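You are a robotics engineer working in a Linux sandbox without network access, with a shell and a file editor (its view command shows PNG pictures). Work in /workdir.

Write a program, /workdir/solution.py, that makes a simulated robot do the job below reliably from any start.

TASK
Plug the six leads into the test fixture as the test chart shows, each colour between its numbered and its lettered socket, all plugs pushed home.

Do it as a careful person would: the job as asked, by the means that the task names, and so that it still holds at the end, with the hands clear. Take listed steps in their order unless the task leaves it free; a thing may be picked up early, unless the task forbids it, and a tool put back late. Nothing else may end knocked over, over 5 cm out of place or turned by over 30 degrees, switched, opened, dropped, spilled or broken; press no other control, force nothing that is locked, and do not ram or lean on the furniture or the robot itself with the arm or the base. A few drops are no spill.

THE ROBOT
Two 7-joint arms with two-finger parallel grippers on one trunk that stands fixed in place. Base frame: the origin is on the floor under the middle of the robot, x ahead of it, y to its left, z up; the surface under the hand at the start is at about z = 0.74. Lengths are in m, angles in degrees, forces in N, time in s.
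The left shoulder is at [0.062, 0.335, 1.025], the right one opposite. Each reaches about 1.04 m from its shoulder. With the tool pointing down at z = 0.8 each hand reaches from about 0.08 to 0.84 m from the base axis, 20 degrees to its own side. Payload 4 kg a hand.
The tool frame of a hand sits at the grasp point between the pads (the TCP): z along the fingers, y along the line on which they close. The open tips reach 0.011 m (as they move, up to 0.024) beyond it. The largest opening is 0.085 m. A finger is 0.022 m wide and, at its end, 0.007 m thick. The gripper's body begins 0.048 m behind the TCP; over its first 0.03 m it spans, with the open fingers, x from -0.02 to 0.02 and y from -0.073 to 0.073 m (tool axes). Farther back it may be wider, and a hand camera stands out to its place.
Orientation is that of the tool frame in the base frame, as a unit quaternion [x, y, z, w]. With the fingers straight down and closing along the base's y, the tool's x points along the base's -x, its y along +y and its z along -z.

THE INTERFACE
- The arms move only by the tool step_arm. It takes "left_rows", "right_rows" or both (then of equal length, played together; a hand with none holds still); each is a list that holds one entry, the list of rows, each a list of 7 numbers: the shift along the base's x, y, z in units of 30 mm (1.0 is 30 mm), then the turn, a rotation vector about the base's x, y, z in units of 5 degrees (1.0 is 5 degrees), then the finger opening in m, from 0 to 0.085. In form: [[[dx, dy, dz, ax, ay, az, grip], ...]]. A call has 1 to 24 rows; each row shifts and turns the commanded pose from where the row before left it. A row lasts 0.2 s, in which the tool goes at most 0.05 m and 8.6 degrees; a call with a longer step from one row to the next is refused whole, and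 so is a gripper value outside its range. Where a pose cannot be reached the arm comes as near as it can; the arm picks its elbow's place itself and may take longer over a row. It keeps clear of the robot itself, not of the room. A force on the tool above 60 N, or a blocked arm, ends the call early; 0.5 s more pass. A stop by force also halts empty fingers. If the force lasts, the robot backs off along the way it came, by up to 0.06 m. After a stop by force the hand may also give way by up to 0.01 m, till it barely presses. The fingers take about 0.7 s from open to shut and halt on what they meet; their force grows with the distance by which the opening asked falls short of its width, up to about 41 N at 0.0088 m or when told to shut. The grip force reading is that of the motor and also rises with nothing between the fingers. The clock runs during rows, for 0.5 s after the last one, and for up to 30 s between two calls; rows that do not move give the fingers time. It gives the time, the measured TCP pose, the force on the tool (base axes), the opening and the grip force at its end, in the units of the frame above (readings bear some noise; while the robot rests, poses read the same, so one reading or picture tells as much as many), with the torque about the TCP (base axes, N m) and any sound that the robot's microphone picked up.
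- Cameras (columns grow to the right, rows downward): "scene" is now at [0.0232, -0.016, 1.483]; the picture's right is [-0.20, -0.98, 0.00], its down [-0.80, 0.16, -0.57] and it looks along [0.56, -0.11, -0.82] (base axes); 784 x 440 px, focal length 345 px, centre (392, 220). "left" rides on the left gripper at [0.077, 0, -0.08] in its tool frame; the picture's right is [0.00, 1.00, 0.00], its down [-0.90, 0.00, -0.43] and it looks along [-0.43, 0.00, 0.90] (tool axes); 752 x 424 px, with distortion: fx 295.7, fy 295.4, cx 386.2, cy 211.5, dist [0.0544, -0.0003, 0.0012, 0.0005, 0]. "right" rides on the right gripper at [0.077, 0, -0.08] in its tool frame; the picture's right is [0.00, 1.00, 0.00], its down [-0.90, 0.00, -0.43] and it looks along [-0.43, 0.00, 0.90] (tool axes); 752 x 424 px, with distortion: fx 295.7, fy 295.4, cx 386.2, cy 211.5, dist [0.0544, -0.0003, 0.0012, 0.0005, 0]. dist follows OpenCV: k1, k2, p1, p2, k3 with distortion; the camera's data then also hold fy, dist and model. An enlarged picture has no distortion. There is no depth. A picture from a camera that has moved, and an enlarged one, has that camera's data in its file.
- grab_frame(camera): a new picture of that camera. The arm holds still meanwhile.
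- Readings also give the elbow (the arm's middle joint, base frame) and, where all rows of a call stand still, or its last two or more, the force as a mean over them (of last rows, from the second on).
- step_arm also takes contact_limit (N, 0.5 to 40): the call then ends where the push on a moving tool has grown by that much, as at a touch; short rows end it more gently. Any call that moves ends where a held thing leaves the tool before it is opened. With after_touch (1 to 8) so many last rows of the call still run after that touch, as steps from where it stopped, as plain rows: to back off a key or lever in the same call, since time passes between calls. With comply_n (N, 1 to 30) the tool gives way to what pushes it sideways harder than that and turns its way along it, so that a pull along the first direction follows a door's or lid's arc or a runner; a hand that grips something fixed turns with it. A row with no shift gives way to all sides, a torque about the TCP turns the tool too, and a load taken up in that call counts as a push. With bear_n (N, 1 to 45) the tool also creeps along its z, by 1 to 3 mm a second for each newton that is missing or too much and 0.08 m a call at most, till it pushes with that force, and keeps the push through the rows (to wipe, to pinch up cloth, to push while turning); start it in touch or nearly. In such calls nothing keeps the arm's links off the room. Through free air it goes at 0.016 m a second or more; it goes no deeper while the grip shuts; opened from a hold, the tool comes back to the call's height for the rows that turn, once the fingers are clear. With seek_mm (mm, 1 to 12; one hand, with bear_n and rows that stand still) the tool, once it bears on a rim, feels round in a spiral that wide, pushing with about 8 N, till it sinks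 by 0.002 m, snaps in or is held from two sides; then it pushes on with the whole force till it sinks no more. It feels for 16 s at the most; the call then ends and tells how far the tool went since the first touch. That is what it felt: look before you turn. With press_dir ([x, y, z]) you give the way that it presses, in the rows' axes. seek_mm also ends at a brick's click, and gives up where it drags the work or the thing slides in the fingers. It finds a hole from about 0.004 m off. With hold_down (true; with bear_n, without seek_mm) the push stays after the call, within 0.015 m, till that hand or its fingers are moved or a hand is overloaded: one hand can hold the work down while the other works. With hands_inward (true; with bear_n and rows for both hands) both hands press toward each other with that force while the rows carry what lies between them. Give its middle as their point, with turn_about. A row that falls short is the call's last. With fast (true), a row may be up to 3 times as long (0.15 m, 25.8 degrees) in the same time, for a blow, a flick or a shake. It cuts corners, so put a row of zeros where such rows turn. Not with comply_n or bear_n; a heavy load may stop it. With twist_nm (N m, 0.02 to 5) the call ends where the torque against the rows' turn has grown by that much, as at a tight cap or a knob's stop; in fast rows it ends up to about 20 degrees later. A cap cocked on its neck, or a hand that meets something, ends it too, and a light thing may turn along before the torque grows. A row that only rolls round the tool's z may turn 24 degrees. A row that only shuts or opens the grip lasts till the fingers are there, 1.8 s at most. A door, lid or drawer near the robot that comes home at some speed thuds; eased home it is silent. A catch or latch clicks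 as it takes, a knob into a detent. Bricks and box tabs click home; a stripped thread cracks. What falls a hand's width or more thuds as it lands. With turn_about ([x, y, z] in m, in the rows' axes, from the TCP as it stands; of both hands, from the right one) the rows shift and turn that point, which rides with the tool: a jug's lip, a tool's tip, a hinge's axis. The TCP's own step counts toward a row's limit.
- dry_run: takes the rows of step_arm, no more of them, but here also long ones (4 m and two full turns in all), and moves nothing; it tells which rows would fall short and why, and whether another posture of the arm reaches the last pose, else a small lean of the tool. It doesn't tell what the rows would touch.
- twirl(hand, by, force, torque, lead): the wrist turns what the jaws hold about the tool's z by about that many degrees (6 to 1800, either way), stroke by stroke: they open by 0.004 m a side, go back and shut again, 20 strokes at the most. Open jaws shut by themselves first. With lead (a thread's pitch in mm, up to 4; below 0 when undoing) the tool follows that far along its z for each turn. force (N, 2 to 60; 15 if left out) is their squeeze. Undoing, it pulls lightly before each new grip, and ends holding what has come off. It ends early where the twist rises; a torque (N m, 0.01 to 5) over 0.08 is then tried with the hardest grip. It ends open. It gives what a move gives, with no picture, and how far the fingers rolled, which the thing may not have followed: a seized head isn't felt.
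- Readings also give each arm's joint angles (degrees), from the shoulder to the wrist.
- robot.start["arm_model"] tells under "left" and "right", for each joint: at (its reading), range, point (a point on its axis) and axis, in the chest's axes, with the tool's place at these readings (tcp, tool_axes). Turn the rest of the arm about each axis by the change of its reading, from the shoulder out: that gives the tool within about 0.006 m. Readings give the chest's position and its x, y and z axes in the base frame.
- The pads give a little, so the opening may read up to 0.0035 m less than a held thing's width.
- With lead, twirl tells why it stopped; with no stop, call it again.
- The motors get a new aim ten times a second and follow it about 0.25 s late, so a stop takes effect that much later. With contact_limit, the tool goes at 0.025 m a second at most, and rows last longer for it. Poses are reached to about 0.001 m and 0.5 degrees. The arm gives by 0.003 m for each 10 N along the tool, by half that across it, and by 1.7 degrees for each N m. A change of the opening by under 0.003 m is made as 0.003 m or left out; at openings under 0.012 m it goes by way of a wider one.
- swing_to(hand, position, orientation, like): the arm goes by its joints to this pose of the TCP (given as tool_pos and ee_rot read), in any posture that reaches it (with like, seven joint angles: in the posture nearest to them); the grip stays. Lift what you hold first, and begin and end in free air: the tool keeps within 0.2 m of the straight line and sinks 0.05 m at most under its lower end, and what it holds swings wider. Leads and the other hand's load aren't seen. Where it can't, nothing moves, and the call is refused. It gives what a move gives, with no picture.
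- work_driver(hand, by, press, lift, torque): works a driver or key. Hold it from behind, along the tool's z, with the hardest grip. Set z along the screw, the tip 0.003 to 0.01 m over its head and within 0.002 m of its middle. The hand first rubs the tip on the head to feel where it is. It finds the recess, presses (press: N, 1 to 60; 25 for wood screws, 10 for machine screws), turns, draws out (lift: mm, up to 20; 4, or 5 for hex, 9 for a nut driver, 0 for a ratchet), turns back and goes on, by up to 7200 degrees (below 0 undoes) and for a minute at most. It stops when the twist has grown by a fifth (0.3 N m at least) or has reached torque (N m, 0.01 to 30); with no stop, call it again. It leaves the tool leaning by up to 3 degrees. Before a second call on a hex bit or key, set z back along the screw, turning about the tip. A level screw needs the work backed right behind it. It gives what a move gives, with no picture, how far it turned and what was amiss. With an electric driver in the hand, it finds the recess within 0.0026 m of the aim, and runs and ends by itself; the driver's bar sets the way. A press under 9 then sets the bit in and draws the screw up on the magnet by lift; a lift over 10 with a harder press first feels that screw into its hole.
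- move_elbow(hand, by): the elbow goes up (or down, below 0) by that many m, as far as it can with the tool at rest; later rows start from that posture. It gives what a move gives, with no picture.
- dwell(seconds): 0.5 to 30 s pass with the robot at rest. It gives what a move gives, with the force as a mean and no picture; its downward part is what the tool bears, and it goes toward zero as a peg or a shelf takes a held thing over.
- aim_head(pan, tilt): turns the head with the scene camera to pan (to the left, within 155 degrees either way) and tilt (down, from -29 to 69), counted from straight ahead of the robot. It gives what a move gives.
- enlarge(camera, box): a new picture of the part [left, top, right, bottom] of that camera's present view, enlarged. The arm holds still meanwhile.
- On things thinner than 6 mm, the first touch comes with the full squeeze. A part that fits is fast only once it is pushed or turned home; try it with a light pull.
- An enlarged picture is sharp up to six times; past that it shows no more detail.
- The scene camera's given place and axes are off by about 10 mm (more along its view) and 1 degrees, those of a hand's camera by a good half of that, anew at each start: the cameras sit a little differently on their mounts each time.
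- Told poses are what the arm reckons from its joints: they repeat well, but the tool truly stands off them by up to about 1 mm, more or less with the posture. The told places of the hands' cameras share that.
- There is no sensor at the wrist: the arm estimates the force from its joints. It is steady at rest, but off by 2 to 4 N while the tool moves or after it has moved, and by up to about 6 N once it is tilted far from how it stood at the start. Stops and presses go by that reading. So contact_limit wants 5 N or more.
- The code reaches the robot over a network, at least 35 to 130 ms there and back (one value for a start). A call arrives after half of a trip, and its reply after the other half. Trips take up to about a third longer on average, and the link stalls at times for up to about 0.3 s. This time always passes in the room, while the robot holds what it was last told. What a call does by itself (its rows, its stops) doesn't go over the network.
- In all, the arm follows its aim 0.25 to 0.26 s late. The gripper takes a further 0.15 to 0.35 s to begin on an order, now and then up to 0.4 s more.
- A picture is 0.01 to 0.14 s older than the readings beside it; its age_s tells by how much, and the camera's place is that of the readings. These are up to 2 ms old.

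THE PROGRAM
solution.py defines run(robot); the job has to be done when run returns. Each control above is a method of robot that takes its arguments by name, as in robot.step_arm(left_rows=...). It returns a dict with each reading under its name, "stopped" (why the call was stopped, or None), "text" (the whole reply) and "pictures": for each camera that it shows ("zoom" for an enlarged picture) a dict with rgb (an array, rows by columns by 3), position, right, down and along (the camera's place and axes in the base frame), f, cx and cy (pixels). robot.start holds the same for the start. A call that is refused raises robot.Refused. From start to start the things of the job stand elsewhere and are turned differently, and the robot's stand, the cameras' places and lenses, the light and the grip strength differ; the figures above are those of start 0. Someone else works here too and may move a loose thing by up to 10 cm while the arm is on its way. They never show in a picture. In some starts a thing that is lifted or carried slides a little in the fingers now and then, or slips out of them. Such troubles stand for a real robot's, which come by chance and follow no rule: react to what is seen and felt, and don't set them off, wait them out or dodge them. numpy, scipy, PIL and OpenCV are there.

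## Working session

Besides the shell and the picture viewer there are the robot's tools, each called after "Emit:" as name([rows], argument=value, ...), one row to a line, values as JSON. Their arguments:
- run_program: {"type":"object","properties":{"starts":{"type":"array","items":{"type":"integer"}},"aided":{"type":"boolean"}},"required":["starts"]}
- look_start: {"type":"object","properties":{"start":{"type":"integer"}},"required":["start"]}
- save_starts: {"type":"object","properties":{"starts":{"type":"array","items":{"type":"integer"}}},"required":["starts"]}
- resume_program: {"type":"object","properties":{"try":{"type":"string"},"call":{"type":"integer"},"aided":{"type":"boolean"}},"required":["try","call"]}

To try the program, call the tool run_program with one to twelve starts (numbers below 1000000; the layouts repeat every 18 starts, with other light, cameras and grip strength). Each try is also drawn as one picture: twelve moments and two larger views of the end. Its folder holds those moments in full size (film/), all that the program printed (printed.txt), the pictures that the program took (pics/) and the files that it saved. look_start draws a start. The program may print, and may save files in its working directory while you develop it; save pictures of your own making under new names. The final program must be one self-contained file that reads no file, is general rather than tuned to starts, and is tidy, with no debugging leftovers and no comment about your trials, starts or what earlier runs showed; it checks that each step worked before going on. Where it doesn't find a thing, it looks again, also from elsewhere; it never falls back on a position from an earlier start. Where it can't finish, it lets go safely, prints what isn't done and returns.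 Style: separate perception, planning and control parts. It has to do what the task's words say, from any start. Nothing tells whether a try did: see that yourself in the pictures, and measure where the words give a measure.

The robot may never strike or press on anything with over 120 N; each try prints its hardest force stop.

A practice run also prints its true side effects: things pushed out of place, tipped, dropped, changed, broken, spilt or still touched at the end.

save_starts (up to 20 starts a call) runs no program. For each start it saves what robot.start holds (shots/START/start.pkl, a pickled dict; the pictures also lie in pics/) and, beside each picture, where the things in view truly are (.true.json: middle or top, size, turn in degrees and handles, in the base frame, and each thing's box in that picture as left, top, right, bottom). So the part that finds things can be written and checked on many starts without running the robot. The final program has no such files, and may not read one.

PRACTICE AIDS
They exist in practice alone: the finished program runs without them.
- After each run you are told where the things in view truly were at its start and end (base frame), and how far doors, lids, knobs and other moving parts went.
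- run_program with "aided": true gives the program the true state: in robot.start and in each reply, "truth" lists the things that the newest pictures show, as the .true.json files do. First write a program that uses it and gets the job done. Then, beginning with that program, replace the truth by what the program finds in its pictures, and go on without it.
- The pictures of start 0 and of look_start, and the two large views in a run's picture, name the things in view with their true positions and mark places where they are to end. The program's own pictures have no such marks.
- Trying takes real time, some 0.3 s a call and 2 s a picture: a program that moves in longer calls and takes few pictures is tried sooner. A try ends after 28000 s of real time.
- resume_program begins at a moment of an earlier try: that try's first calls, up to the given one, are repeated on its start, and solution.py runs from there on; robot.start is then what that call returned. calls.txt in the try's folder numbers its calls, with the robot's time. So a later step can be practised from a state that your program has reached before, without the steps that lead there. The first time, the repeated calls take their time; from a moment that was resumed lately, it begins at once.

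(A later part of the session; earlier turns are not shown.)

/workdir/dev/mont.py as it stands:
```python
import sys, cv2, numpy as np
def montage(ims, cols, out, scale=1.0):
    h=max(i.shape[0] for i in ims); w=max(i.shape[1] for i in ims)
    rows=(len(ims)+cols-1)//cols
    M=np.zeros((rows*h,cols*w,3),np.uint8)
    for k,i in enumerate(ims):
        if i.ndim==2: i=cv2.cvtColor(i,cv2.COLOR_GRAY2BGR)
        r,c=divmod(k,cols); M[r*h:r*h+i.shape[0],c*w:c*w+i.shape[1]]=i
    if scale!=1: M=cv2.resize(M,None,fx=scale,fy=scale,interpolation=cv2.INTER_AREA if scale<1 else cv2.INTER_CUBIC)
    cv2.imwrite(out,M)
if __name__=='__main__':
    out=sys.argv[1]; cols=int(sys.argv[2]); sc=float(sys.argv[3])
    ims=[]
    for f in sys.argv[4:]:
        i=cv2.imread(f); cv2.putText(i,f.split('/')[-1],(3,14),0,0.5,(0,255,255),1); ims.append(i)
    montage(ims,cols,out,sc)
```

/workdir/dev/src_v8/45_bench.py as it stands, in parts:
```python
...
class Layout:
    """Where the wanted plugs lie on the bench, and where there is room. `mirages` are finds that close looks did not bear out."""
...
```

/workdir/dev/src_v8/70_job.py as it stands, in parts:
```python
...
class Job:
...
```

```bash
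cd /workdir; P=runs/028_start118/pics; python3 dev/mont.py dev/a.png 3 0.55 $P/228_zoom.png $P/233_zoom.png $P/235_zoom.png $P/061_zoom.png $P/266_zoom.png $P/267_zoom.png; sed -n 235,266p runs/028_start118/calls.txt | tr '\n' ';'; echo; awk '{printf "%s:%s ", $1, substr($4,1,2)} $4=="swing_to"{printf "(%s)\n",$2}' runs/028_start117/calls.txt | sed -E 's/[0-9]+:st /./g; s/[0-9]+:en /e/g; s/[0-9]+:dr /D/g' | sed -n 5,70p | cut -c1-120
```

```text
235 397.9 s enlarge;236 404.1 s step_arm;237 405.9 s step_arm;238 406.6 s step_arm;239 407.4 s step_arm;240 408.2 s step_arm;241 408.9 s step_arm;242 409.7 s step_arm;243 410.5 s step_arm;244 411.3 s step_arm;245 412.3 s step_arm;246 413.4 s step_arm;247 414.4 s step_arm;248 415.4 s step_arm;249 416.4 s step_arm;250 417.4 s step_arm;251 418.5 s step_arm;252 419.3 s step_arm;253 420.1 s step_arm;254 420.9 s step_arm;255 422.2 s step_arm;256 423.6 s step_arm;257 423.7 s dry_run;258 424.9 s step_arm;259 426.6 s step_arm;260 428.3 s step_arm;261 429.7 s step_arm;262 431.1 s step_arm;263 437.9 s step_arm;264 441.9 s step_arm;265 443.4 s swing_to;266 443.5 s enlarge;
51:ai 52:gr e54:ai 55:gr eeeeee..e..e..e.D..e....e.e..........93:sw (128.9)
eee..e..e..e.D..e....e.e.................135:sw (204.2)
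eee..e..e..e.D...e....e.e...............D.......184:sw (298.4)
eee.D.......197:sw (338.7)
eee.D.......210:sw (374.2)
eee.D.......223:sw (412.7)
eee.D.......236:sw (446.6)
eee.D.......249:sw (485.4)
eee.D.......262:sw (517.0)
eee.D.......275:sw (555.0)
eee.D.......288:sw (590.5)
eee.D.......301:sw (630.5)
eee.D.......314:sw (664.9)
eee.D.......327:sw (706.5)
eee.D.......340:sw (742.2)
eee.D.......353:sw (780.0)
eee.D.......366:sw (815.5)
eee.D.......379:sw (854.2)
eee.D.......392:sw (891.8)
eee.D.......405:sw (931.2)
eee.D.......418:sw (966.3)
eee.D.......431:sw (1005.9)
eee..e..e..e.D..e....e.e..........466:sw (1078.4)
eee..e..e..e.D..e....e.e..................509:sw (1152.5)
eee..e..e..e.D..e....e.......539:sw (1215.2)
eee..e..e..e.D..e....e.e..............578:sw (1288.2)
eee..e..e..e.D...e..599:sw (1332.0)
eee..e..e..e.D..e.......624:sw (1382.3)
eee..e..e..e.D..e....e.e................................681:sw (1489.3)
eee..e..e..e.D..e....e.e..............720:sw (1561.6)
eee..e..e..e.D..e....e.e.............758:sw (1631.8)
eee..e..e..e.D..e....e.......788:sw (1699.6)
eee..e..e..e.D..e....e.e..............827:sw (1771.1)
eee..e..e..e.D.........851:sw (1823.1)
eee..e..e..e.D..e....e.......881:sw (1888.0)
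eee..e..e..e.D...e..902:sw (1929.7)
eee..e..e..e.D...e.....926:sw (1976.8)
eee..e..e..e.D..e....e.......956:sw (2033.1)
eee..e..e..e.D..e....e.e............993:sw (2110.2)
eee..e..e..e..1008:sw (2140.1)
..e..e..e.D...e..1026:sw (2177.1)
eee..e..e..e..1041:sw (2208.9)
..e..e..e.D...e..1059:sw (2242.9)
eee..e..e..e..1074:sw (2273.7)
..e..e..e.D...e..1092:sw (2308.8)
eee..e..e..e..1107:sw (2337.0)
..e..e..e.D...e..1125:sw (2373.8)
eee..e..e..e.D...e.....1149:sw (2420.3)
eee..e..e..e.D...e.....1173:sw (2469.5)
eee..e..e..e.D...e.....1197:sw (2517.1)
eee..e..e..e.D.......1219:sw (2560.9)
eee..e..e..e.D...e.....1243:sw (2608.3)
eee..e..e..e.D...e.....1267:sw (2656.1)
eee..e..e..e.D.......1289:sw (2698.6)
eee..e..e..e.D...e.....1313:sw (2747.2)
eee[ WARN:0@0.013] global loadsave.cpp:275 findDecoder imread_('runs/028_start118/pics/228_zoom.png'): can't open/read file: check file path/integrity
[ WARN:0@0.013] global loadsave.cpp:275 findDecoder imread_('runs/028_start118/pics/233_zoom.png'): can't open/read file: check file path/integrity
[ WARN:0@0.013] global loadsave.cpp:275 findDecoder imread_('runs/028_start118/pics/235_zoom.png'): can't open/read file: check file path/integrity
[ WARN:0@0.013] global loadsave.cpp:275 findDecoder imread_('runs/028_start118/pics/061_zoom.png'): can't open/read file: check file path/integrity
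[ WARN:0@0.024] global loadsave.cpp:275 findDecoder imread_('runs/028_start118/pics/267_zoom.png'): can't open/read file: check file path/integrity
Traceback (most recent call last):
  File "/workdir/dev/mont.py", line 16, in <module>
    montage(ims,cols,out,sc)
    ~~~~~~~^^^^^^^^^^^^^^^^^
  File "/workdir/dev/mont.py", line 3, in montage
    h=max(i.shape[0] for i in ims); w=max(i.shape[1] for i in ims)
  File "/workdir/dev/mont.py", line 3, in <genexpr>
    h=max(i.shape[0] for i in ims); w=max(i.shape[1] for i in ims)
          ^^^^^^^
AttributeError: 'NoneType' object has no attribute 'shape'
```

View /workdir/dev/a.png

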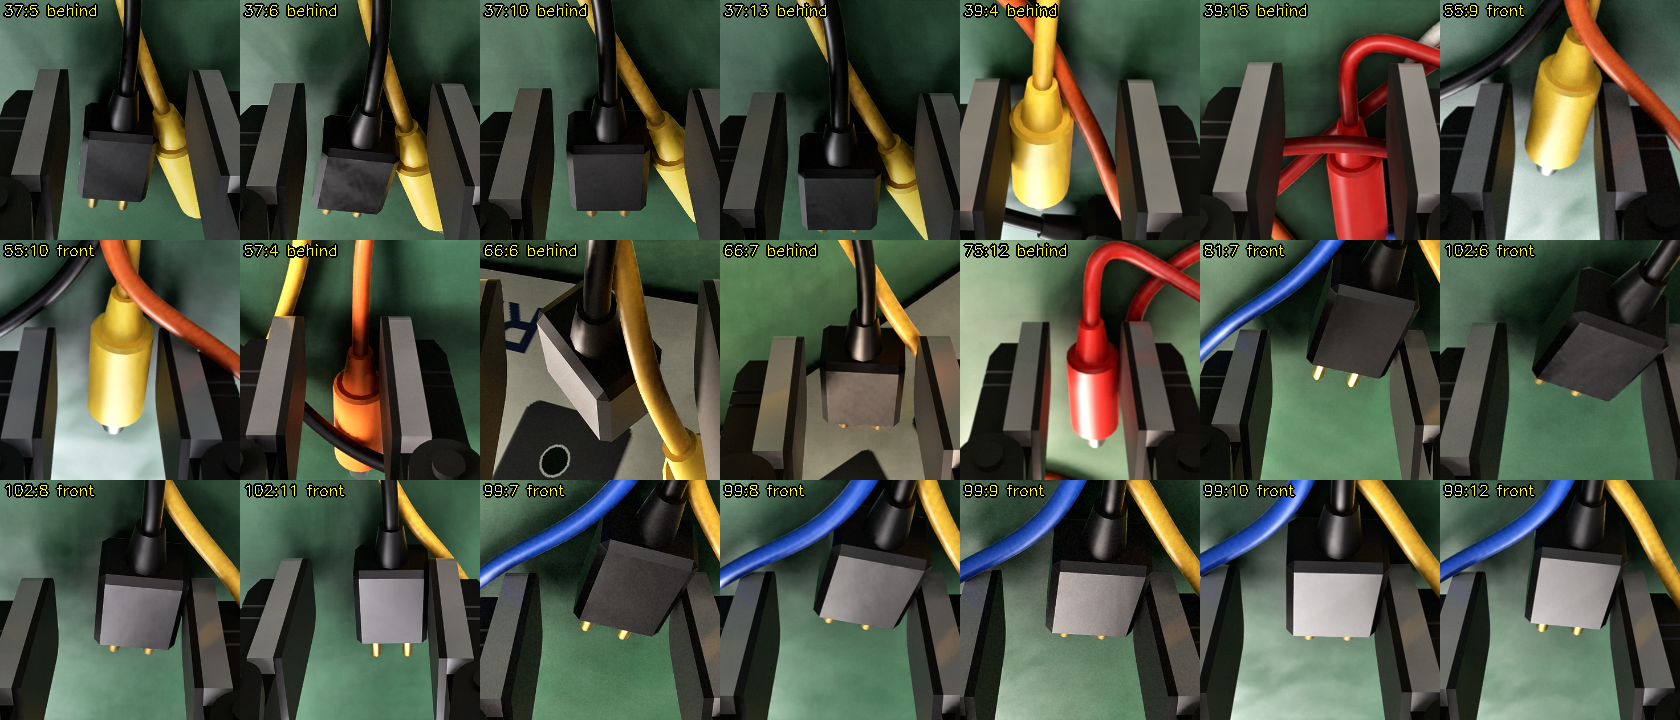

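```bash
cd /workdir; cat > dev/bycall.py <<'E'
# bycall.py RUN cols scale call... -> dev/a.png of the enlarged pictures taken at these calls (works for tidy builds too)
import sys,glob,cv2
sys.path.insert(0,'/workdir/dev')
from mont import montage
def zooms(run):
    calls=[int(l.split()[0]) for l in open(f'/workdir/runs/{run}/calls.txt') if 'enlarge' in l]
    fs=sorted(glob.glob(f'/workdir/runs/{run}/pics/*_zoom.png'),key=lambda f:int(f.split('/')[-1].split('_')[0]))
    assert len(calls)==len(fs),(len(calls),len(fs))
    return dict(zip(calls,fs))
if __name__=='__main__':
    ims=[]
    for a in sys.argv[4:]:
        run,c=(sys.argv[1],a) if ':' not in a else a.split(':')
        i=cv2.imread(zooms(run)[int(c)]); cv2.putText(i,f'{run[9:]}:{c}',(3,24),0,0.9,(0,255,255),2); ims.append(i)
    montage(ims,int(sys.argv[2]),'/workdir/dev/a.png',float(sys.argv[3]))
E
python3 dev/bycall.py 028_start118 3 0.6 228 233 235 61 266 267 028_start117:153 028_start117:158 028_start117:160 028_start117:58 028_start117:185 028_start117:187 2>&1 | tail -1; grep -n enlarge runs/028_start117/calls.txt | sed -n 18,34p | cut -d: -f1 | tr '\n' ' '
```

```text
99 102 105 110 115 117 136 137 138 141 144 147 153 158 160 185 186 
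```

View /workdir/dev/a.png

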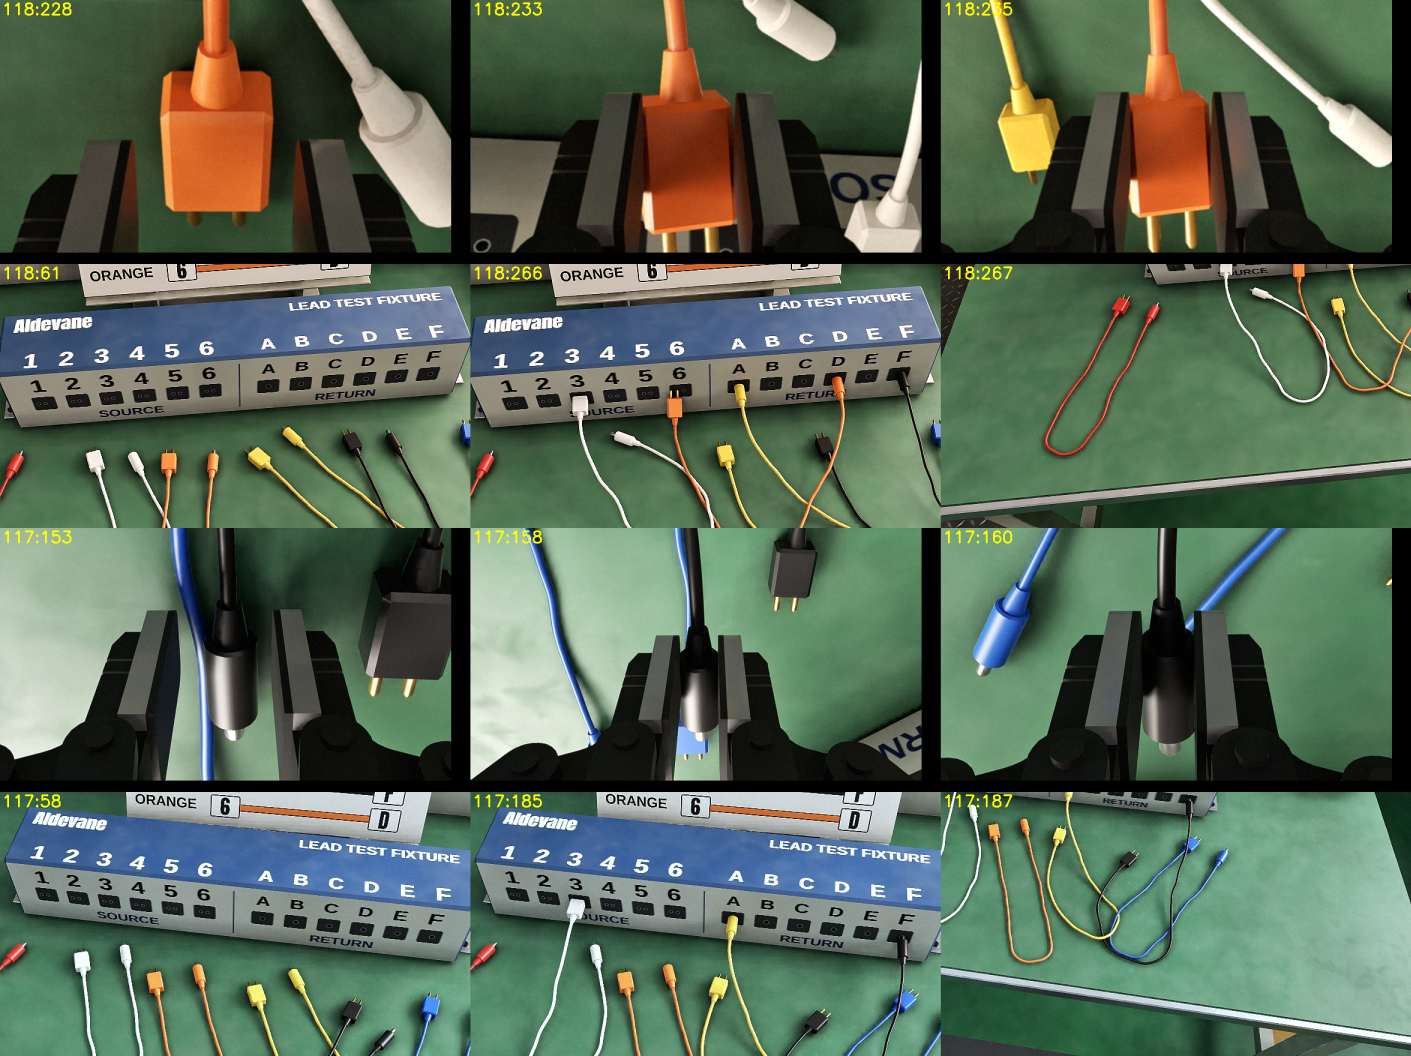

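```bash
cd /workdir; python3 - <<'E'
import sys,cv2
sys.path.insert(0,'dev')
from bycall import zooms
from mont import montage
ims=[]
for run,cs,(x,y) in (('028_start118',(266,279,409,None),(342,235)),('028_start117',(185,198,432,None),(715,265))):
    Z=zooms(run)
    for c in cs:
        c=c or sorted(Z)[-3]
        i=cv2.imread(Z[c])[y-60:y+70,x-60:x+60]; i=cv2.resize(i,None,fx=3,fy=3,interpolation=cv2.INTER_CUBIC); cv2.putText(i,f'{run[9:]}:{c}',(3,24),0,0.7,(0,255,255),2); ims.append(i)
montage(ims,4,'dev/a.png')
E
sed -n '/def plug_in/,/def press_home/p' src/70_job.py | tail -22; sed -n '/^def fit_plug/,$p' src/40_leads.py; grep -n "DOUBT" src/40_leads.py
```

```text
        arm.ease_off(ahead)
        if not entered(0.0023):
            raise Setback("it did not go into the socket")
        arm.set_grip(BODY_WIDTH[held.kind] + 0.01)
        return arm.snapped

    def push_home(self, home, force):
        """Pushes until the plug snaps or slides in the fingers. Each new push allows for how the arm gave way sideways."""
        arm, ahead = self.arm, self.fixture.axes[:, 0]
        furthest = home.shifted(0.003 * ahead)
        for count, (strength, y, z) in enumerate(PUSHES):
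            if count:
                give = self.fixture.axes.T @ (arm.pose.origin - arm.aim.origin)
                depth = (arm.pose.origin - home.origin) @ ahead
                offset = np.r_[depth, np.clip((y, z) - give[1:], -0.0024, 0.0024)]
                arm.try_move(home.shifted(self.fixture.axes @ offset), step=0.006)
            arm.push(ahead, furthest, strength * force)
            if arm.snapped or (furthest.origin - arm.pose.origin) @ ahead <= 0:
                break
        arm.ease_off(ahead)

    def press_home(self, grasp, force):
def fit_plug(sights, plug, doubt):
    """The plug moved so that its outline fits all sights; `doubt` is how far off its place and angles may be."""
    def moved(state):
        change = state[:6] * doubt
        return replace(plug, frame=Frame(plug.frame.outer(change[:3]), *(plug.frame.angles + change[3:])))

    def errors(state):
        frame = moved(state).frame
        gaps = [((pixels - sight.view.project(frame.outer(points))) * normals).sum(-1) - state[6]
                for sight, (points, normals, pixels) in zip(sights, edges)]
        gaps = np.concatenate(gaps)
        return np.r_[0.3 * np.sign(gaps) * np.sqrt(4 * np.log1p(gaps ** 2 / 4)), state]

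    state = np.zeros(7)  # the last is how many pixels the colour bleeds past the outline
    for search in (0.006, 0.004, 0.0025, 0.0015, 0.001):
        edges = [find_edges(sight, moved(state), search) for sight in sights]
        state = least_squares(errors, state, max_nfev=15).x
    plug = moved(state)
    return replace(plug, quality=np.mean([max(shape_match(sight, plug), -0.2) for sight in sights]))


def shape_match(sight, plug, strict=True):
    """Near 1 where a plug's colour fills its silhouette and, if `strict`, no more."""
    slack = round(0.001 * sight.view.scale_at(plug.frame.origin))
    inside, band = silhouette(plug, sight.blank.shape, sight.view.project, slack)
    filled = (inside * (sight.share(plug.colour) - 1.5 * sight.shares[..., MAT])).sum()
    return (filled - strict * (band * sight.shares[..., COLOURS.index(plug.colour)]).sum()) / max(inside.sum(), 1)


def confirm_plug(sight, plug, doubt, tolerance):
    """The plug as a single sight shows it between the fingers; None unless that is about where it is expected."""
    seen = fit_plug([sight], plug, doubt)
    off = np.linalg.norm(np.diff(sight.view.project([seen.frame.origin, plug.frame.origin]), axis=0))
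    in_place = off < tolerance * sight.view.scale_at(seen.frame.origin) and shape_match(sight, seen, strict=False) > 0.15
    return seen if in_place else None


def gap_under(plug, bench_z):
    return plug.frame.outer(np.vstack([BODY[plug.kind], *PINS[plug.kind]]))[:, 2].min() - bench_z


def snugness(sight, plug):
    """The share of a plug's outline that has an edge right on it, less the share of its pins that lies on bare mat."""
    on_edges = len(find_edges(sight, plug, 0.0003)[0]) / max(len(outline(sight.view, plug)[0]), 1)
    return on_edges - sight.at(plug.frame.outer(PIN_MIDDLES[plug.kind])[None])[..., MAT].mean()


def measure_plug(sights, plug, kinds, bench_z):
    """The plug of one of these kinds that close sights show about where `plug` is expected, or None."""
    def promise(found):
        return found.quality - 8 * np.hypot(*(found.frame.origin - plug.frame.origin)[:2]) + 0.05 * (found.kind == plug.kind)

    def worth(found):
        return (promise(found) + 0.2 * np.mean([snugness(sight, found) for sight in sights])
                - 0.04 * (np.abs(wrap(2 * found.frame.angles[1:])).max() > 10) - 0.1 * ramp(gap_under(found, bench_z), 0.001, 0.004))

    sheet = Sheet.square(Frame(np.r_[plug.frame.origin[:2], bench_z + BODY_HALF_HEIGHT]), 0.03, 0.001)
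    spots = [spot for sight in sights[:2] for spot in spot_plugs(sight, sheet, plug.colour) if spot.kind in kinds]
    if not spots:
        return None
    spot = max(spots, key=promise)
    found = fit_plug(sights, spot, LYING_DOUBT)
    if found.quality < 0.88 or found.kind != plug.kind or gap_under(found, bench_z) > 0.0015:
        turned = [fit_plug(sights, search_plug(sights, replace(spot, kind=kind), bench_z), LYING_DOUBT) for kind in kinds]
        found = max(found, *turned, key=worth)
    if gap_under(found, bench_z) > 0.0015:  # with nothing under it to go by, other tilts give much the same outline
        tilts = product({0.0, round(found.frame.pitch, -1)}, (-50.0, -20.0, 20.0, 50.0) if found.kind == TWO_PIN else (0.0,))
        guesses = [replace(found, frame=replace(found.frame, pitch=pitch, roll=roll)) for pitch, roll in tilts]
        found = max(found, *(fit_plug(sights, guess, LYING_DOUBT) for guess in guesses), key=worth)
    lean = wrap(2 * found.frame.roll) / 2
    if found.kind == TWO_PIN and 1.5 < abs(lean) < 14:  # a fit that starts flat shows only a part of a slight roll
        guess = settled(replace(found, frame=replace(found.frame, roll=np.copysign(18.0, lean))), bench_z)
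        rolled = fit_plug(sights, guess, LYING_DOUBT * [1, 1, 1, 1, 1, 2])
        if abs(rolled.frame.roll) > 14.5 and worth(rolled) > worth(found) - 0.055:
            found = rolled
    return settled(found, bench_z) if found.quality > 0.3 else None


def cord_on(sight, plug):
    """Whether another lead's cord lies on the body of a held plug. White and black may be mere glare and shadow."""
    body = 1 - grow(1 - fill_hulls(sight.blank.shape, [sight.view.project(plug.frame.outer(BODY[plug.kind]))]), 6)
    return any((sight.share(colour) * body).sum() > 0.17 * body.sum() for colour in HUES if colour != plug.colour)


def settled(plug, bench_z):
    """A measured plug, taken to lie flat on the bench as far as it does not clearly lie otherwise."""
    frame = plug.frame
    pitch = frame.pitch * ramp(abs(frame.pitch), 2, 4)
    roll = wrap(2 * frame.roll) / 2
    roll *= ramp(abs(roll), 5, 9) * (plug.kind == TWO_PIN)
    plug = replace(plug, frame=Frame(frame.origin, frame.yaw, pitch, roll))
    gap = gap_under(plug, bench_z)
    return replace(plug, frame=plug.frame.shifted(-gap * ramp(gap, 0.003, 0.0015) * UP))
8:LYING_DOUBT = np.array([0.003, 0.003, 0.003, 5.0, 4.0, 3.0])
9:HELD_DOUBT = np.array([0.002, 0.001, 0.002, 0.5, 4.0, 0.01])
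267:    found = fit_plug(sights, spot, LYING_DOUBT)
269:        turned = [fit_plug(sights, search_plug(sights, replace(spot, kind=kind), bench_z), LYING_DOUBT) for kind in kinds]
274:        found = max(found, *(fit_plug(sights, guess, LYING_DOUBT) for guess in guesses), key=worth)
278:        rolled = fit_plug(sights, guess, LYING_DOUBT * [1, 1, 1, 1, 1, 2])
```

View /workdir/dev/a.png

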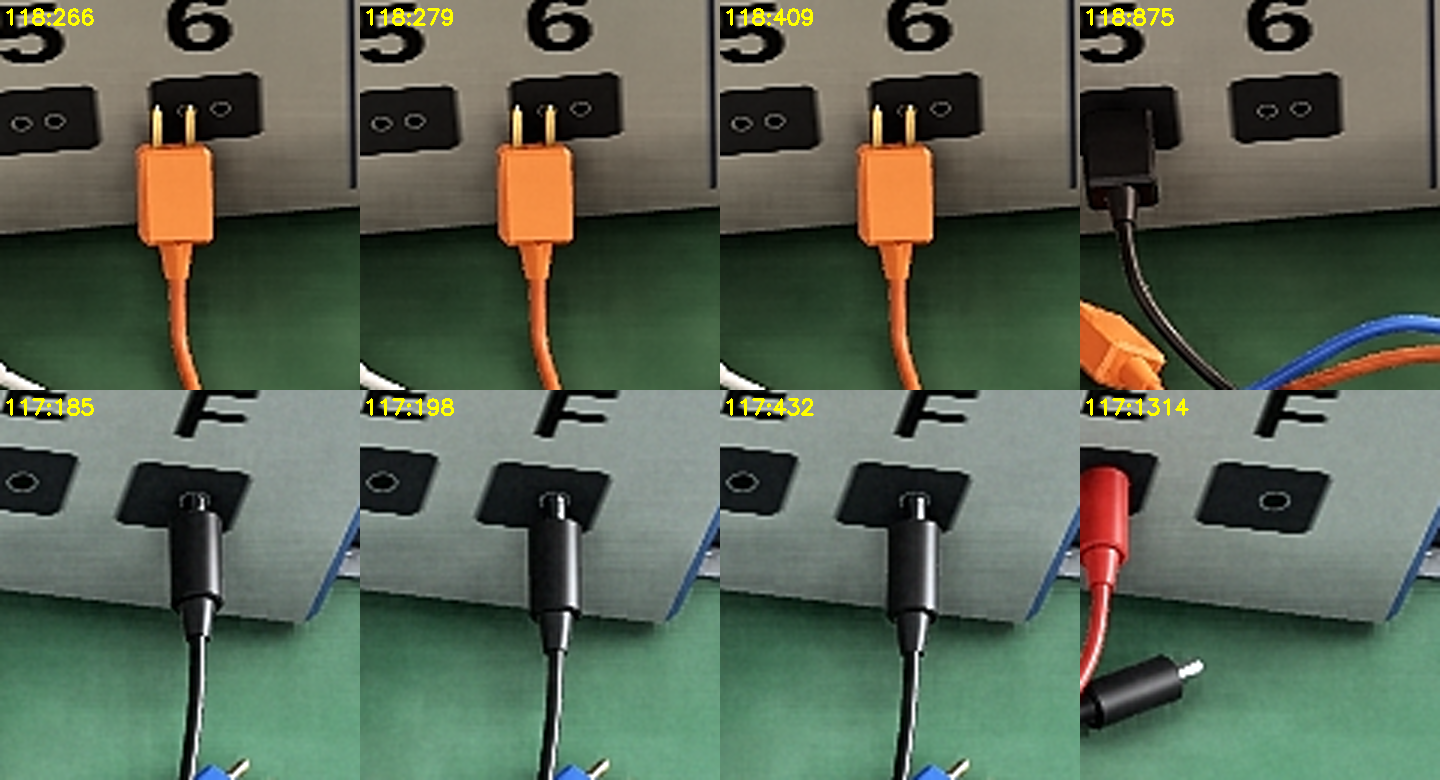

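```bash
cd /workdir
for r in 020 021 025 027; do python3 dev/turns.py $r | while read l; do echo "$l" | tr ' ' '\n' | grep -E "^[0-9]+:$|-|P|<" | tr '\n' ' '; done; echo; done; python3 dev/bycall.py 028_start117 4 0.45 996 1023 1134 1140 1158 1164 1182 1188 1206 1234 1304 1316 2>&1 | tail -1;  grep -n enlarge runs/028_start117/calls.txt | awk -F: '$1>990{printf "%s ",$1}'
```

```text
36: 37: 22.kT:p-15r20s 23.kT:p-14r62!t2m 24.kT:p-17R 25.kT:p8r-89H+ 38: 7.kB:k-P+ 10.bT:k-R!fts 11.bT:r-21+ 39: 15.rB:p-14e!ihm 16.rB:p-12e+ 40: 41: 10.bT:p-18e+ 43: 10.yT:p-18se!ihm 14.yT:p-19e!ihm 15.bT:r-46r-44H+ 16.yT:p-24se 17.yT:p-24+ 44: 45: 11.bT:p-11r-87s 12.bT:r-88R 46: 4.oT:k-R!fts 48: 6.kT:p-40r-61s!t0m 7.kT:p-30r48!t0m 8.kT:p-37r-62s!t0m 9.kT:p-31r49e!t0m 13.rT:k-P+ 14.rB:k-R!fts 15.rB:k-R!fts 19.bT:p-26+ 20.kT:p-21s~~R~~!rhb 21.kT:p-40se 22.kT:p-25se~~R~~!rhb 23.kT:p-55s 49: 
42: 47: 9.kT:r-16k+ 50: 51: 10.oB:p-9+ 17.kB:+<Fe>? 52: 53: 8.wB:p-9+ 55: 13.kT:r-48Hk+ 57: 18.bT:r-89r-89H+ 59: 7.oB:p-27+ 11.bT:p-31r-24+ 61: 10.bT:p-23+ 63: 10.kT:p-33r-25!t0m 15.kT:p-24r35p-24r-31R 19.kT:r-19!t2m 20.kT:r-48Hk+ 66: 6.kT:r-23e!ihm 12.kT:r-30s~~~~!rhb 15.bT:p-28+ 
54: 56: 62: 67: 68: 69: 14.kB:-P+ 16.oB:p-22+ 73: 75: 77: 10.bT:p-22r-37p-22r20!t1m 11.bT:p-15r-48p-16r-39!t0m 15.bT:p-31r-31R 16.bT:r-56r-56H+ 79: 10.bT:r-62r-62Hk+ 81: 13.bT:r-70r-65H+ 84: 8.kT:p-19r90H+ 9.wB:ek-P+ 15.bT:r-42r-43H+ 
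58: 60: 64: 7.wB:p-15+ 65: 70: 8.wB:ek-P-!t0m<Bp>P+ 71: 8.wB:p-17+ 80: 7.yT:p-11k+ 87: 91: 18.kT:p-12e!ihm 19.kT:p-11se 21.kT:p-9e!ihm 22.kT:p-10s~~!rhb 23.kT:p-10s~~!rhb 24.kT:p-14se~<Ae> 26.kT:p-11s~~!lhb 27.kT:p-11s~~!rhb 29.kT:p-11e+ 98: 7.yT:p-23+ 99: 18.bT:p-8R 19.bT:r-47r-45Hk+ 102: 13.kT:p-25r40!t0m 20.kT:p-12k-P-P+ 
KeyError: 1140
994 995 996 999 1002 1005 1011 1014 1017 1023 1027 1028 1029 1032 1035 1038 1044 1047 1050 1056 1060 1061 1062 1065 1068 1071 1077 1080 1083 1089 1093 1094 1095 1098 1101 1104 1110 1113 1116 1122 1126 1127 1128 1131 1134 1137 1143 1150 1151 1152 1155 1158 1161 1167 1174 1175 1176 1179 1182 1185 1191 1198 1199 1200 1203 1206 1209 1220 1221 1222 1225 1228 1231 1237 1244 1245 1246 1249 1252 1255 1261 1268 1269 1270 1273 1276 1279 1290 1291 1292 1295 1298 1301 1307 1314 1315 1316 
```

```bash
cd /workdir; python3 dev/bycall.py 028_start117 4 0.47 996 1011 1023 1056 1131 1137 1143 1167 1179 1185 1191 1237 1295 1298 1307 1316
```

```text
(no output)
```

View /workdir/dev/a.png

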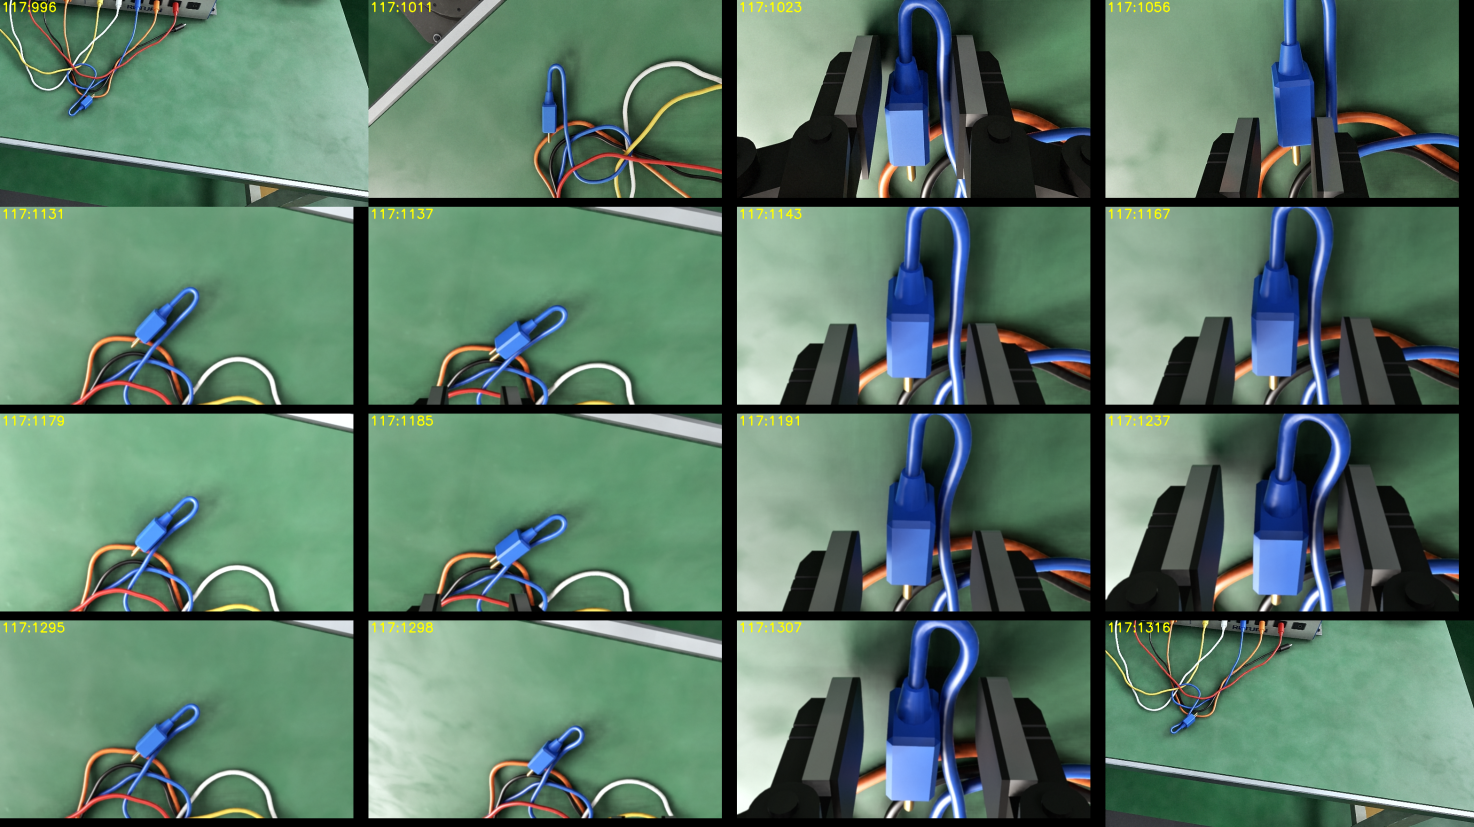

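```bash
cd /workdir; sed -n '1,/^def fit_plug/p' src/40_leads.py; cat dev/load.py
```

```text
# ======================================================================================
# Perception: the leads
# ======================================================================================

MAT = len(COLOURS)  # the share of the bench's green mat follows those of the colours
LYING_DOUBT = np.array([0.003, 0.003, 0.003, 5.0, 4.0, 3.0])
HELD_DOUBT = np.array([0.002, 0.001, 0.002, 0.5, 4.0, 0.01])


def colour_shares(rgb):
    """How surely each pixel has each lead's colour, and how surely it is the mat."""
    vivid = vivid_shares(rgb)
    plain = 1 - vivid.sum(-1).clip(0, 1)
    red, green, blue = np.moveaxis(cv2.GaussianBlur(rgb, (0, 0), 0.7), -1, 0)
    excess, light = green - 0.6 * red - 0.4 * blue, rgb.mean(-1)
    greenness = excess / (green + 5)
    surely_mat = (plain > 0.9) & (greenness > 0.06) & (light > 20)
    light = light / local_level(light, surely_mat, 75)
    mat = (ramp(greenness / local_level(greenness, surely_mat, 50), 0.38, 0.62) * ramp(blue / (green + 5), 1.05, 1.0)
           * ramp((excess + 2) / (ndimage.maximum_filter(excess * surely_mat, 5) + 2), 0.35, 0.6)
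           * ramp(excess / local_level(excess, surely_mat, 30), 0.24, 0.36))  # black sides mirror the mat, but dimly
    bright = ramp(light, 0.95, 1.25)
    return np.float32(np.dstack([vivid, plain[..., None] * np.dstack([(1 - mat) * bright, (1 - mat) * (1 - bright), mat])]))


def local_level(value, mask, percentile):
    """A percentile of the masked values round each pixel."""
    size = tuple(np.array(value.shape[::-1]) // 16 + 1)
    weight, total = (cv2.resize(np.float32(a), size, interpolation=cv2.INTER_AREA) for a in (mask, value * mask))
    if weight.max() <= 0.5:
        return np.full_like(value, max(value.mean(), 0.25))
    nearest = ndimage.distance_transform_edt(weight <= 0.5, return_distances=False, return_indices=True)
    level = ndimage.percentile_filter((total / np.maximum(weight, 0.5))[tuple(nearest)], percentile, 11)
    return cv2.resize(level, value.shape[::-1])


class Sight:
    """An enlarged view sorted into colours; the fixture and what lies off the mat are left blank."""

    def __init__(self, view, fixture, mat_edge=-np.inf):
        self.view = view
        self.shares = colour_shares(view.rgb)
        bench = bench_frame(fixture)
        x, y, _ = np.moveaxis(bench.inner(view.ground(bench.origin[2])), -1, 0)
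        beyond = np.maximum(x - np.where(np.abs(y) < FIXTURE_HALF_WIDTH + 0.02, -0.003, 0.03), mat_edge - x)
        self.blank = beyond > 0
        self.shares[beyond > 0.01] = 0
        self.shares[self.blank, COLOURS.index("white"):] = 0

    def share(self, colour):
        """How well each pixel suits a plug of this colour; glare turns black to white."""
        return self.shares[..., COLOURS.index(colour)] + 0.6 * (colour == "black") * self.shares[..., COLOURS.index("white")]

    def at(self, points):
        pixels = self.view.project(points)
        return look_up(self.shares, pixels) * self.view.shows(pixels)[..., None]


def plug_parts(kind):
    return [BODY[kind], SLEEVE, CORD_STUB]


def silhouette(plug, shape, to_cells, slack):
    """Weights for the inside of a plug's coloured parts and for a band round them; `slack` is 1 mm in cells."""
    def draw(parts):
        return fill_hulls(shape, [to_cells(plug.frame.outer(part)) for part in parts])

    whole = draw(plug_parts(plug.kind))
    band = grow(whole, 4 * slack) > grow(whole | draw(PINS[plug.kind]), slack)
    return np.float32(1 - grow(1 - whole, slack)), 1.5 * np.float32(band)


def spot_plugs(sight, sheet, colour):
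    """The plugs of one colour that may lie on a sheet, each with how well its shape matches."""
    def evidence(grid):
        shares = sight.at(grid.points())
        own = shares[..., COLOURS.index(colour)]
        return own, own - 1.5 * shares[..., MAT]

    bulk = cv2.GaussianBlur(evidence(sheet)[1], (0, 0), 0.003 / sheet.step)
    plugs = []
    for _ in range(6):
        _, peak, _, cell = cv2.minMaxLoc(bulk)
        if peak < 0.2:
            break
        cv2.circle(bulk, cell, int(0.014 / sheet.step), -1, cv2.FILLED)
        spot = Frame(sheet.point(cell))
        stencil, window, shifts = (Sheet.square(spot, half, 0.001) for half in (0.044, 0.058, 0.014))
        own, gain = evidence(window)

        def match(kind, yaw, roll):
            inside, band = silhouette(Plug(colour, kind, Frame(spot.origin, yaw, 0.0, roll)), stencil.shape,
                                      lambda points: stencil.cell(sight.view.cast(points, spot.origin[2])), 1)
            score = cv2.matchTemplate(gain, inside, cv2.TM_CCORR) - cv2.matchTemplate(own, band, cv2.TM_CCORR)
            _, best, _, shift = cv2.minMaxLoc(score / inside.sum())
            return Plug(colour, kind, Frame(shifts.point(shift), yaw), best - 0.1 * bool(roll))

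        plugs += [max((match(kind, yaw, roll) for yaw in np.arange(-180.0, 180.0, 7.5)), key=lambda plug: plug.quality)
                  for kind, roll in ((BARREL, 0.0), (TWO_PIN, 0.0), (TWO_PIN, 90.0))]
    return plugs


def surface_patches(kind, count=160):
    """Points spread over a plug's coloured parts, and for each its outward normal times the area that it stands for."""
    hulls = [ConvexHull(part) for part in plug_parts(kind)]
    corners = np.vstack([hull.points[hull.simplices] for hull in hulls])
    normals = np.vstack([hull.equations[:, :3] for hull in hulls])
    areas = np.linalg.norm(np.cross(*np.moveaxis(corners[:, 1:] - corners[:, :1], 1, 0)), axis=1) / 2
    random = np.random.default_rng(0)
    faces = random.choice(len(areas), 60 * count, p=areas / areas.sum())
    dots = np.c_[np.einsum("nc,nck->nk", random.dirichlet(np.ones(3), len(faces)), corners[faces]), 0.004 * normals[faces]]
    patches, members = kmeans2(dots, dots[:count], minit="matrix")
    return patches[:, :3], patches[:, 3:] / 0.004 * np.bincount(members)[:, None] * areas.sum() / len(dots)


SURFACE = {kind: surface_patches(kind) for kind in KINDS}


def search_plug(sights, plug, bench_z):
    """The plug turned any way up, and moved a little, so that it covers the most of its colour in all sights."""
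    points, areas = SURFACE[plug.kind]
    corners = np.vstack([BODY[plug.kind], SLEEVE, *PINS[plug.kind]])

    def placed(states):
        turns = Rotation.from_euler("ZYX", states[:, 3:] * (1, -1, 1), degrees=True).as_matrix()
        return np.c_[states[:, :2], bench_z - (turns[:, 2] @ corners.T).min(1) + states[:, 2].clip(0)], turns

    def worth(states, blur):
        origins, turns = placed(states)
        total = -1000 * states[:, 2].clip(0, 0.012) - 0.1 * np.abs(states[:, 4:]).sum(1)
        for sight in sights:
            def shown(image, dots):
                image = cv2.GaussianBlur(image, (0, 0), blur * sight.view.scale_at(plug.frame.origin))
                return look_up(image, sight.view.project(origins[:, None] + dots @ turns.transpose(0, 2, 1)))

            toward = sight.view.centre - plug.frame.origin
            facing = 1e6 * (toward / np.linalg.norm(toward) @ turns @ areas.T).clip(0)
            total += (facing * shown(sight.share(plug.colour) - 1.5 * sight.shares[..., MAT], points)).sum(1) / len(sights)
            total -= 40 * shown(sight.shares[..., MAT], PIN_MIDDLES[plug.kind]).mean(1) / len(sights)
        return total

    random = np.random.default_rng(0)
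    spread = np.array([0.006, 0.006, 0.006, 40.0, 25.0, 45.0 * (plug.kind == TWO_PIN)])
    seeds = [np.r_[sight.view.cast(plug.frame.origin, plug.frame.origin[2] + height)[:2], height, np.zeros(3)]
             for sight, height in product(sights[:2], (0.0, 0.0, 0.0, 0.0, 0.012, 0.024, 0.036, 0.048))]  # it may hang on a cord
    states = np.repeat(seeds, 500, axis=0) + spread * random.normal(size=(500 * len(seeds), 6)) * (1, 1, 1, 9, 1, 1)
    scores = worth(states, 0.0015)
    for kept, step in zip((400, 300, 200, 140, 100, 70, 50, 30, 20, 10, 5, 2, 1), 0.4 * 0.84 ** np.arange(13)):
        changes = step * spread * random.normal(size=(kept, 600 // kept + 5, 6))
        changes[:, 0] = 0
        tries = states[np.argsort(-scores)[:kept], None] + changes
        scores = worth(tries.reshape(-1, 6), 0.003 * step).reshape(kept, -1)
        states, scores = tries[np.arange(kept), scores.argmax(1)], scores.max(1)
    return replace(plug, frame=Frame.of(*(part[0] for part in placed(states))))


def best_ends(plugs, kinds):
    """The most convincing choice of at most one plug of each kind, no two in the same place."""
    def worth(choice):
        if len(choice) == 2 and np.linalg.norm(choice[0].frame.origin - choice[1].frame.origin) < 0.014:
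            return -1.0
        return sum((plug.quality - 0.15) * BODY_WIDTH[plug.kind] for plug in choice)

    options = [[None] + [plug for plug in plugs if plug.kind == kind] for kind in kinds]
    return max(([plug for plug in choice if plug] for choice in product(*options)), key=worth)


def outline(view, plug):
    """Points of a plug that lie on its outline in a view, and the outline's outward normals there."""
    parts = plug_parts(plug.kind) + PINS[plug.kind]
    pixels = [view.project(plug.frame.outer(part)) for part in parts]
    points, normals = [], []
    for index in (0, 1):
        order = cv2.convexHull(np.float32(pixels[index]), returnPoints=False).ravel()
        order = np.r_[order, order[0]]
        sides = np.diff(pixels[index][order], axis=0)
        lengths = np.linalg.norm(sides, axis=1)
        place = np.interp(np.arange(0, lengths.sum() - 1, 3.0), np.r_[0, lengths.cumsum()], np.arange(len(order)))
        side, share = place.astype(int), place[:, None] % 1
        on_rim = parts[index][order[side]] * (1 - share) + parts[index][order[side + 1]] * share
        others = grow(fill_hulls(view.size[::-1], pixels[:index] + pixels[index + 1:]), 2)
        free = look_up(others, view.project(plug.frame.outer(on_rim))[None])[0] == 0
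        points.append(on_rim[free])
        normals.append((sides[:, ::-1] * (1, -1) / lengths[:, None])[side][free])
    return np.vstack(points), np.vstack(normals)


def find_edges(sight, plug, search):
    """Where, near a plug's outline, its colour gives way to the mat: (plug points, normals, pixels)."""
    points, normals = outline(sight.view, plug)
    pixels = sight.view.project(plug.frame.outer(points))
    span = search * sight.view.scale_at(plug.frame.origin)
    offsets = np.arange(-span - 6, span + 3, 0.5)
    probes = pixels[:, None] + offsets[:, None] * normals[:, None]
    shares = look_up(sight.shares, probes)
    rise = ndimage.correlate1d(shares[..., MAT], np.r_[-np.arange(1, 5), 0, np.arange(4, 0, -1)] / 10, mode="nearest")
    behind = ndimage.correlate1d(look_up(sight.share(plug.colour), probes), np.r_[np.ones(12), np.zeros(13)] / 12)
    strength = rise * ramp(behind, 0.1, 0.3) * sight.view.shows(probes) * (np.abs(offsets) <= span)
    best = (strength - 0.2 * np.abs(offsets) / span).argmax(-1)
    found = strength[np.arange(len(best)), best] > 0.45
    return points[found], normals[found], (pixels + offsets[best, None] * normals)[found]


def fit_plug(sights, plug, doubt):
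import pickle,sys,glob,time,os
exec(''.join(open(f).read() for f in sorted(glob.glob('/workdir/src/*.py'))))
sys.path.insert(0,'/workdir/dev');from mont import montage
np.set_printoptions(precision=4,suppress=True,linewidth=170)
def _f(fr): return 'None' if fr is None else f"({fr.origin[0]*1000:.1f} {fr.origin[1]*1000:.1f} {fr.origin[2]*1000:.1f} | {fr.yaw:.1f} {fr.pitch:.1f} {fr.roll:.1f})"
fmt=_f
def fp(p): return 'None' if p is None else f"{p.colour} {p.kind} {_f(p.frame)} q{p.quality:.2f}"
class Pic(dict):
    def __missing__(s,k):
        if k!='rgb':raise KeyError(k)
        s['rgb']=cv2.imread(s['file'])[...,::-1].copy();return s['rgb']
def rundir(r): return f'/workdir/runs/{r}'
def recs(r,name=None):
    d=rundir(r);files=sorted((f for f in glob.glob(d+'/pics/*.png') if not os.path.basename(f).startswith('000')),key=lambda f:int(os.path.basename(f).split('_')[0]))
    def un(o):
        if isinstance(o,dict):
            if '__c' in o:
                x=object.__new__(globals()[o['__c']]);x.__dict__.update({k:un(v) for k,v in o.items() if k!='__c'});return x
            if 'along' in o and 'n' in o: return Pic(o,file=files[o['n']] if o['n']<len(files) else None)
            return {k:un(v) for k,v in o.items()}
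        if isinstance(o,(list,tuple,set)):return type(o)(un(v) for v in o)
        return o
    with open(d+'/rec.pkl','rb') as f:
        while True:
            try:n,c,o,t=pickle.load(f)
            except EOFError:return
            if name is None or n==name or n in name.split(','): yield n,c,un(o),{x['name']:x for x in t or []}
def bgr(a): return np.clip(a,0,255).astype(np.uint8)[...,::-1].copy()
def label(i,t): cv2.putText(i,str(t),(3,15),0,0.5,(0,0,0),3);cv2.putText(i,str(t),(3,15),0,0.5,(0,255,255),1);return i
```

```bash
cd /workdir
cat runs/028_start117/pics/008_zoom.json; echo; cat runs/028_start117/pics/000_left.json | tr -d ' \n'; echo; ls runs/028_start117/pics/*.png | sed -n 1,34p | xargs -n1 basename | tr '\n' ' '; sed -n '/^class View/,/^class Sheet/p' src/20_camera.py | head -24
```

```text
{"position": [0.0222, 0.0142, 1.4816], "right": [0.1786, -0.9839, 0.0], "down": [-0.8158, -0.1481, -0.559], "along": [0.55, 0.0999, -0.8292], "f": 874.8, "cx": 346.8, "cy": 310.5, "age_s": 0.042}
{"position":[0.386,0.2841,1.1109],"right":[-0.0016,1.0,-0.0002],"down":[0.9024,0.0014,0.431],"along":[0.431,0.0006,-0.9024],"f":295.7,"cx":386.2,"cy":211.5,"fy":295.4,"dist":[0.0544,-0.0003,0.0012,0.0005,0],"model":"radial","age_s":0.036}
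000_left.png 000_right.png 000_scene.png 005_scene.png 007_scene.png 008_zoom.png 011_left.png 015_left.png 018_left.png 022_left.png 025_left.png 029_left.png 035_right.png 039_right.png 043_right.png 046_right.png 049_right.png 053_right.png 056_right.png 061_scene.png 062_zoom.png 064_scene.png 065_zoom.png 066_zoom.png 067_zoom.png 068_zoom.png 069_zoom.png 070_zoom.png 074_zoom.png 077_zoom.png 080_zoom.png 087_zoom.png 093_zoom.png 095_zoom.png class View:
    """A picture with its camera, corrected for how the camera really sits on its mount."""

    def __init__(self, picture, mount=np.zeros(6), balance=np.ones(3)):
        told = Rotation.from_matrix(np.array([picture[k] for k in ("right", "down", "along")]).T)
        self.picture, self.balance = picture, balance
        self.centre = picture["position"] + told.apply(mount[:3])
        self.axes = (told * Rotation.from_rotvec(mount[3:])).as_matrix()
        self.focal = np.array([picture["f"], picture.get("fy", picture["f"])])
        self.middle = np.array([picture["cx"], picture["cy"]]) - 0.5
        self.size = np.array(picture["rgb"].shape[1::-1])

    @property
    def rgb(self):
        return np.float32(np.minimum(self.picture["rgb"] * self.balance, 255 * self.balance.min()))

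    def project(self, points):
        local = (np.asarray(points, float) - self.centre) @ self.axes
        x, y = (local[..., i] / np.maximum(local[..., 2], 1e-3) for i in (0, 1))
        if "dist" in self.picture:
            k1, k2, p1, p2, k3 = self.picture["dist"]
            r2 = np.minimum(x * x + y * y, 4.0)
            gain = 1 + r2 * (k1 + r2 * (k2 + r2 * k3))
            x, y = (x * gain + 2 * p1 * x * y + p2 * (r2 + 2 * x * x),
```

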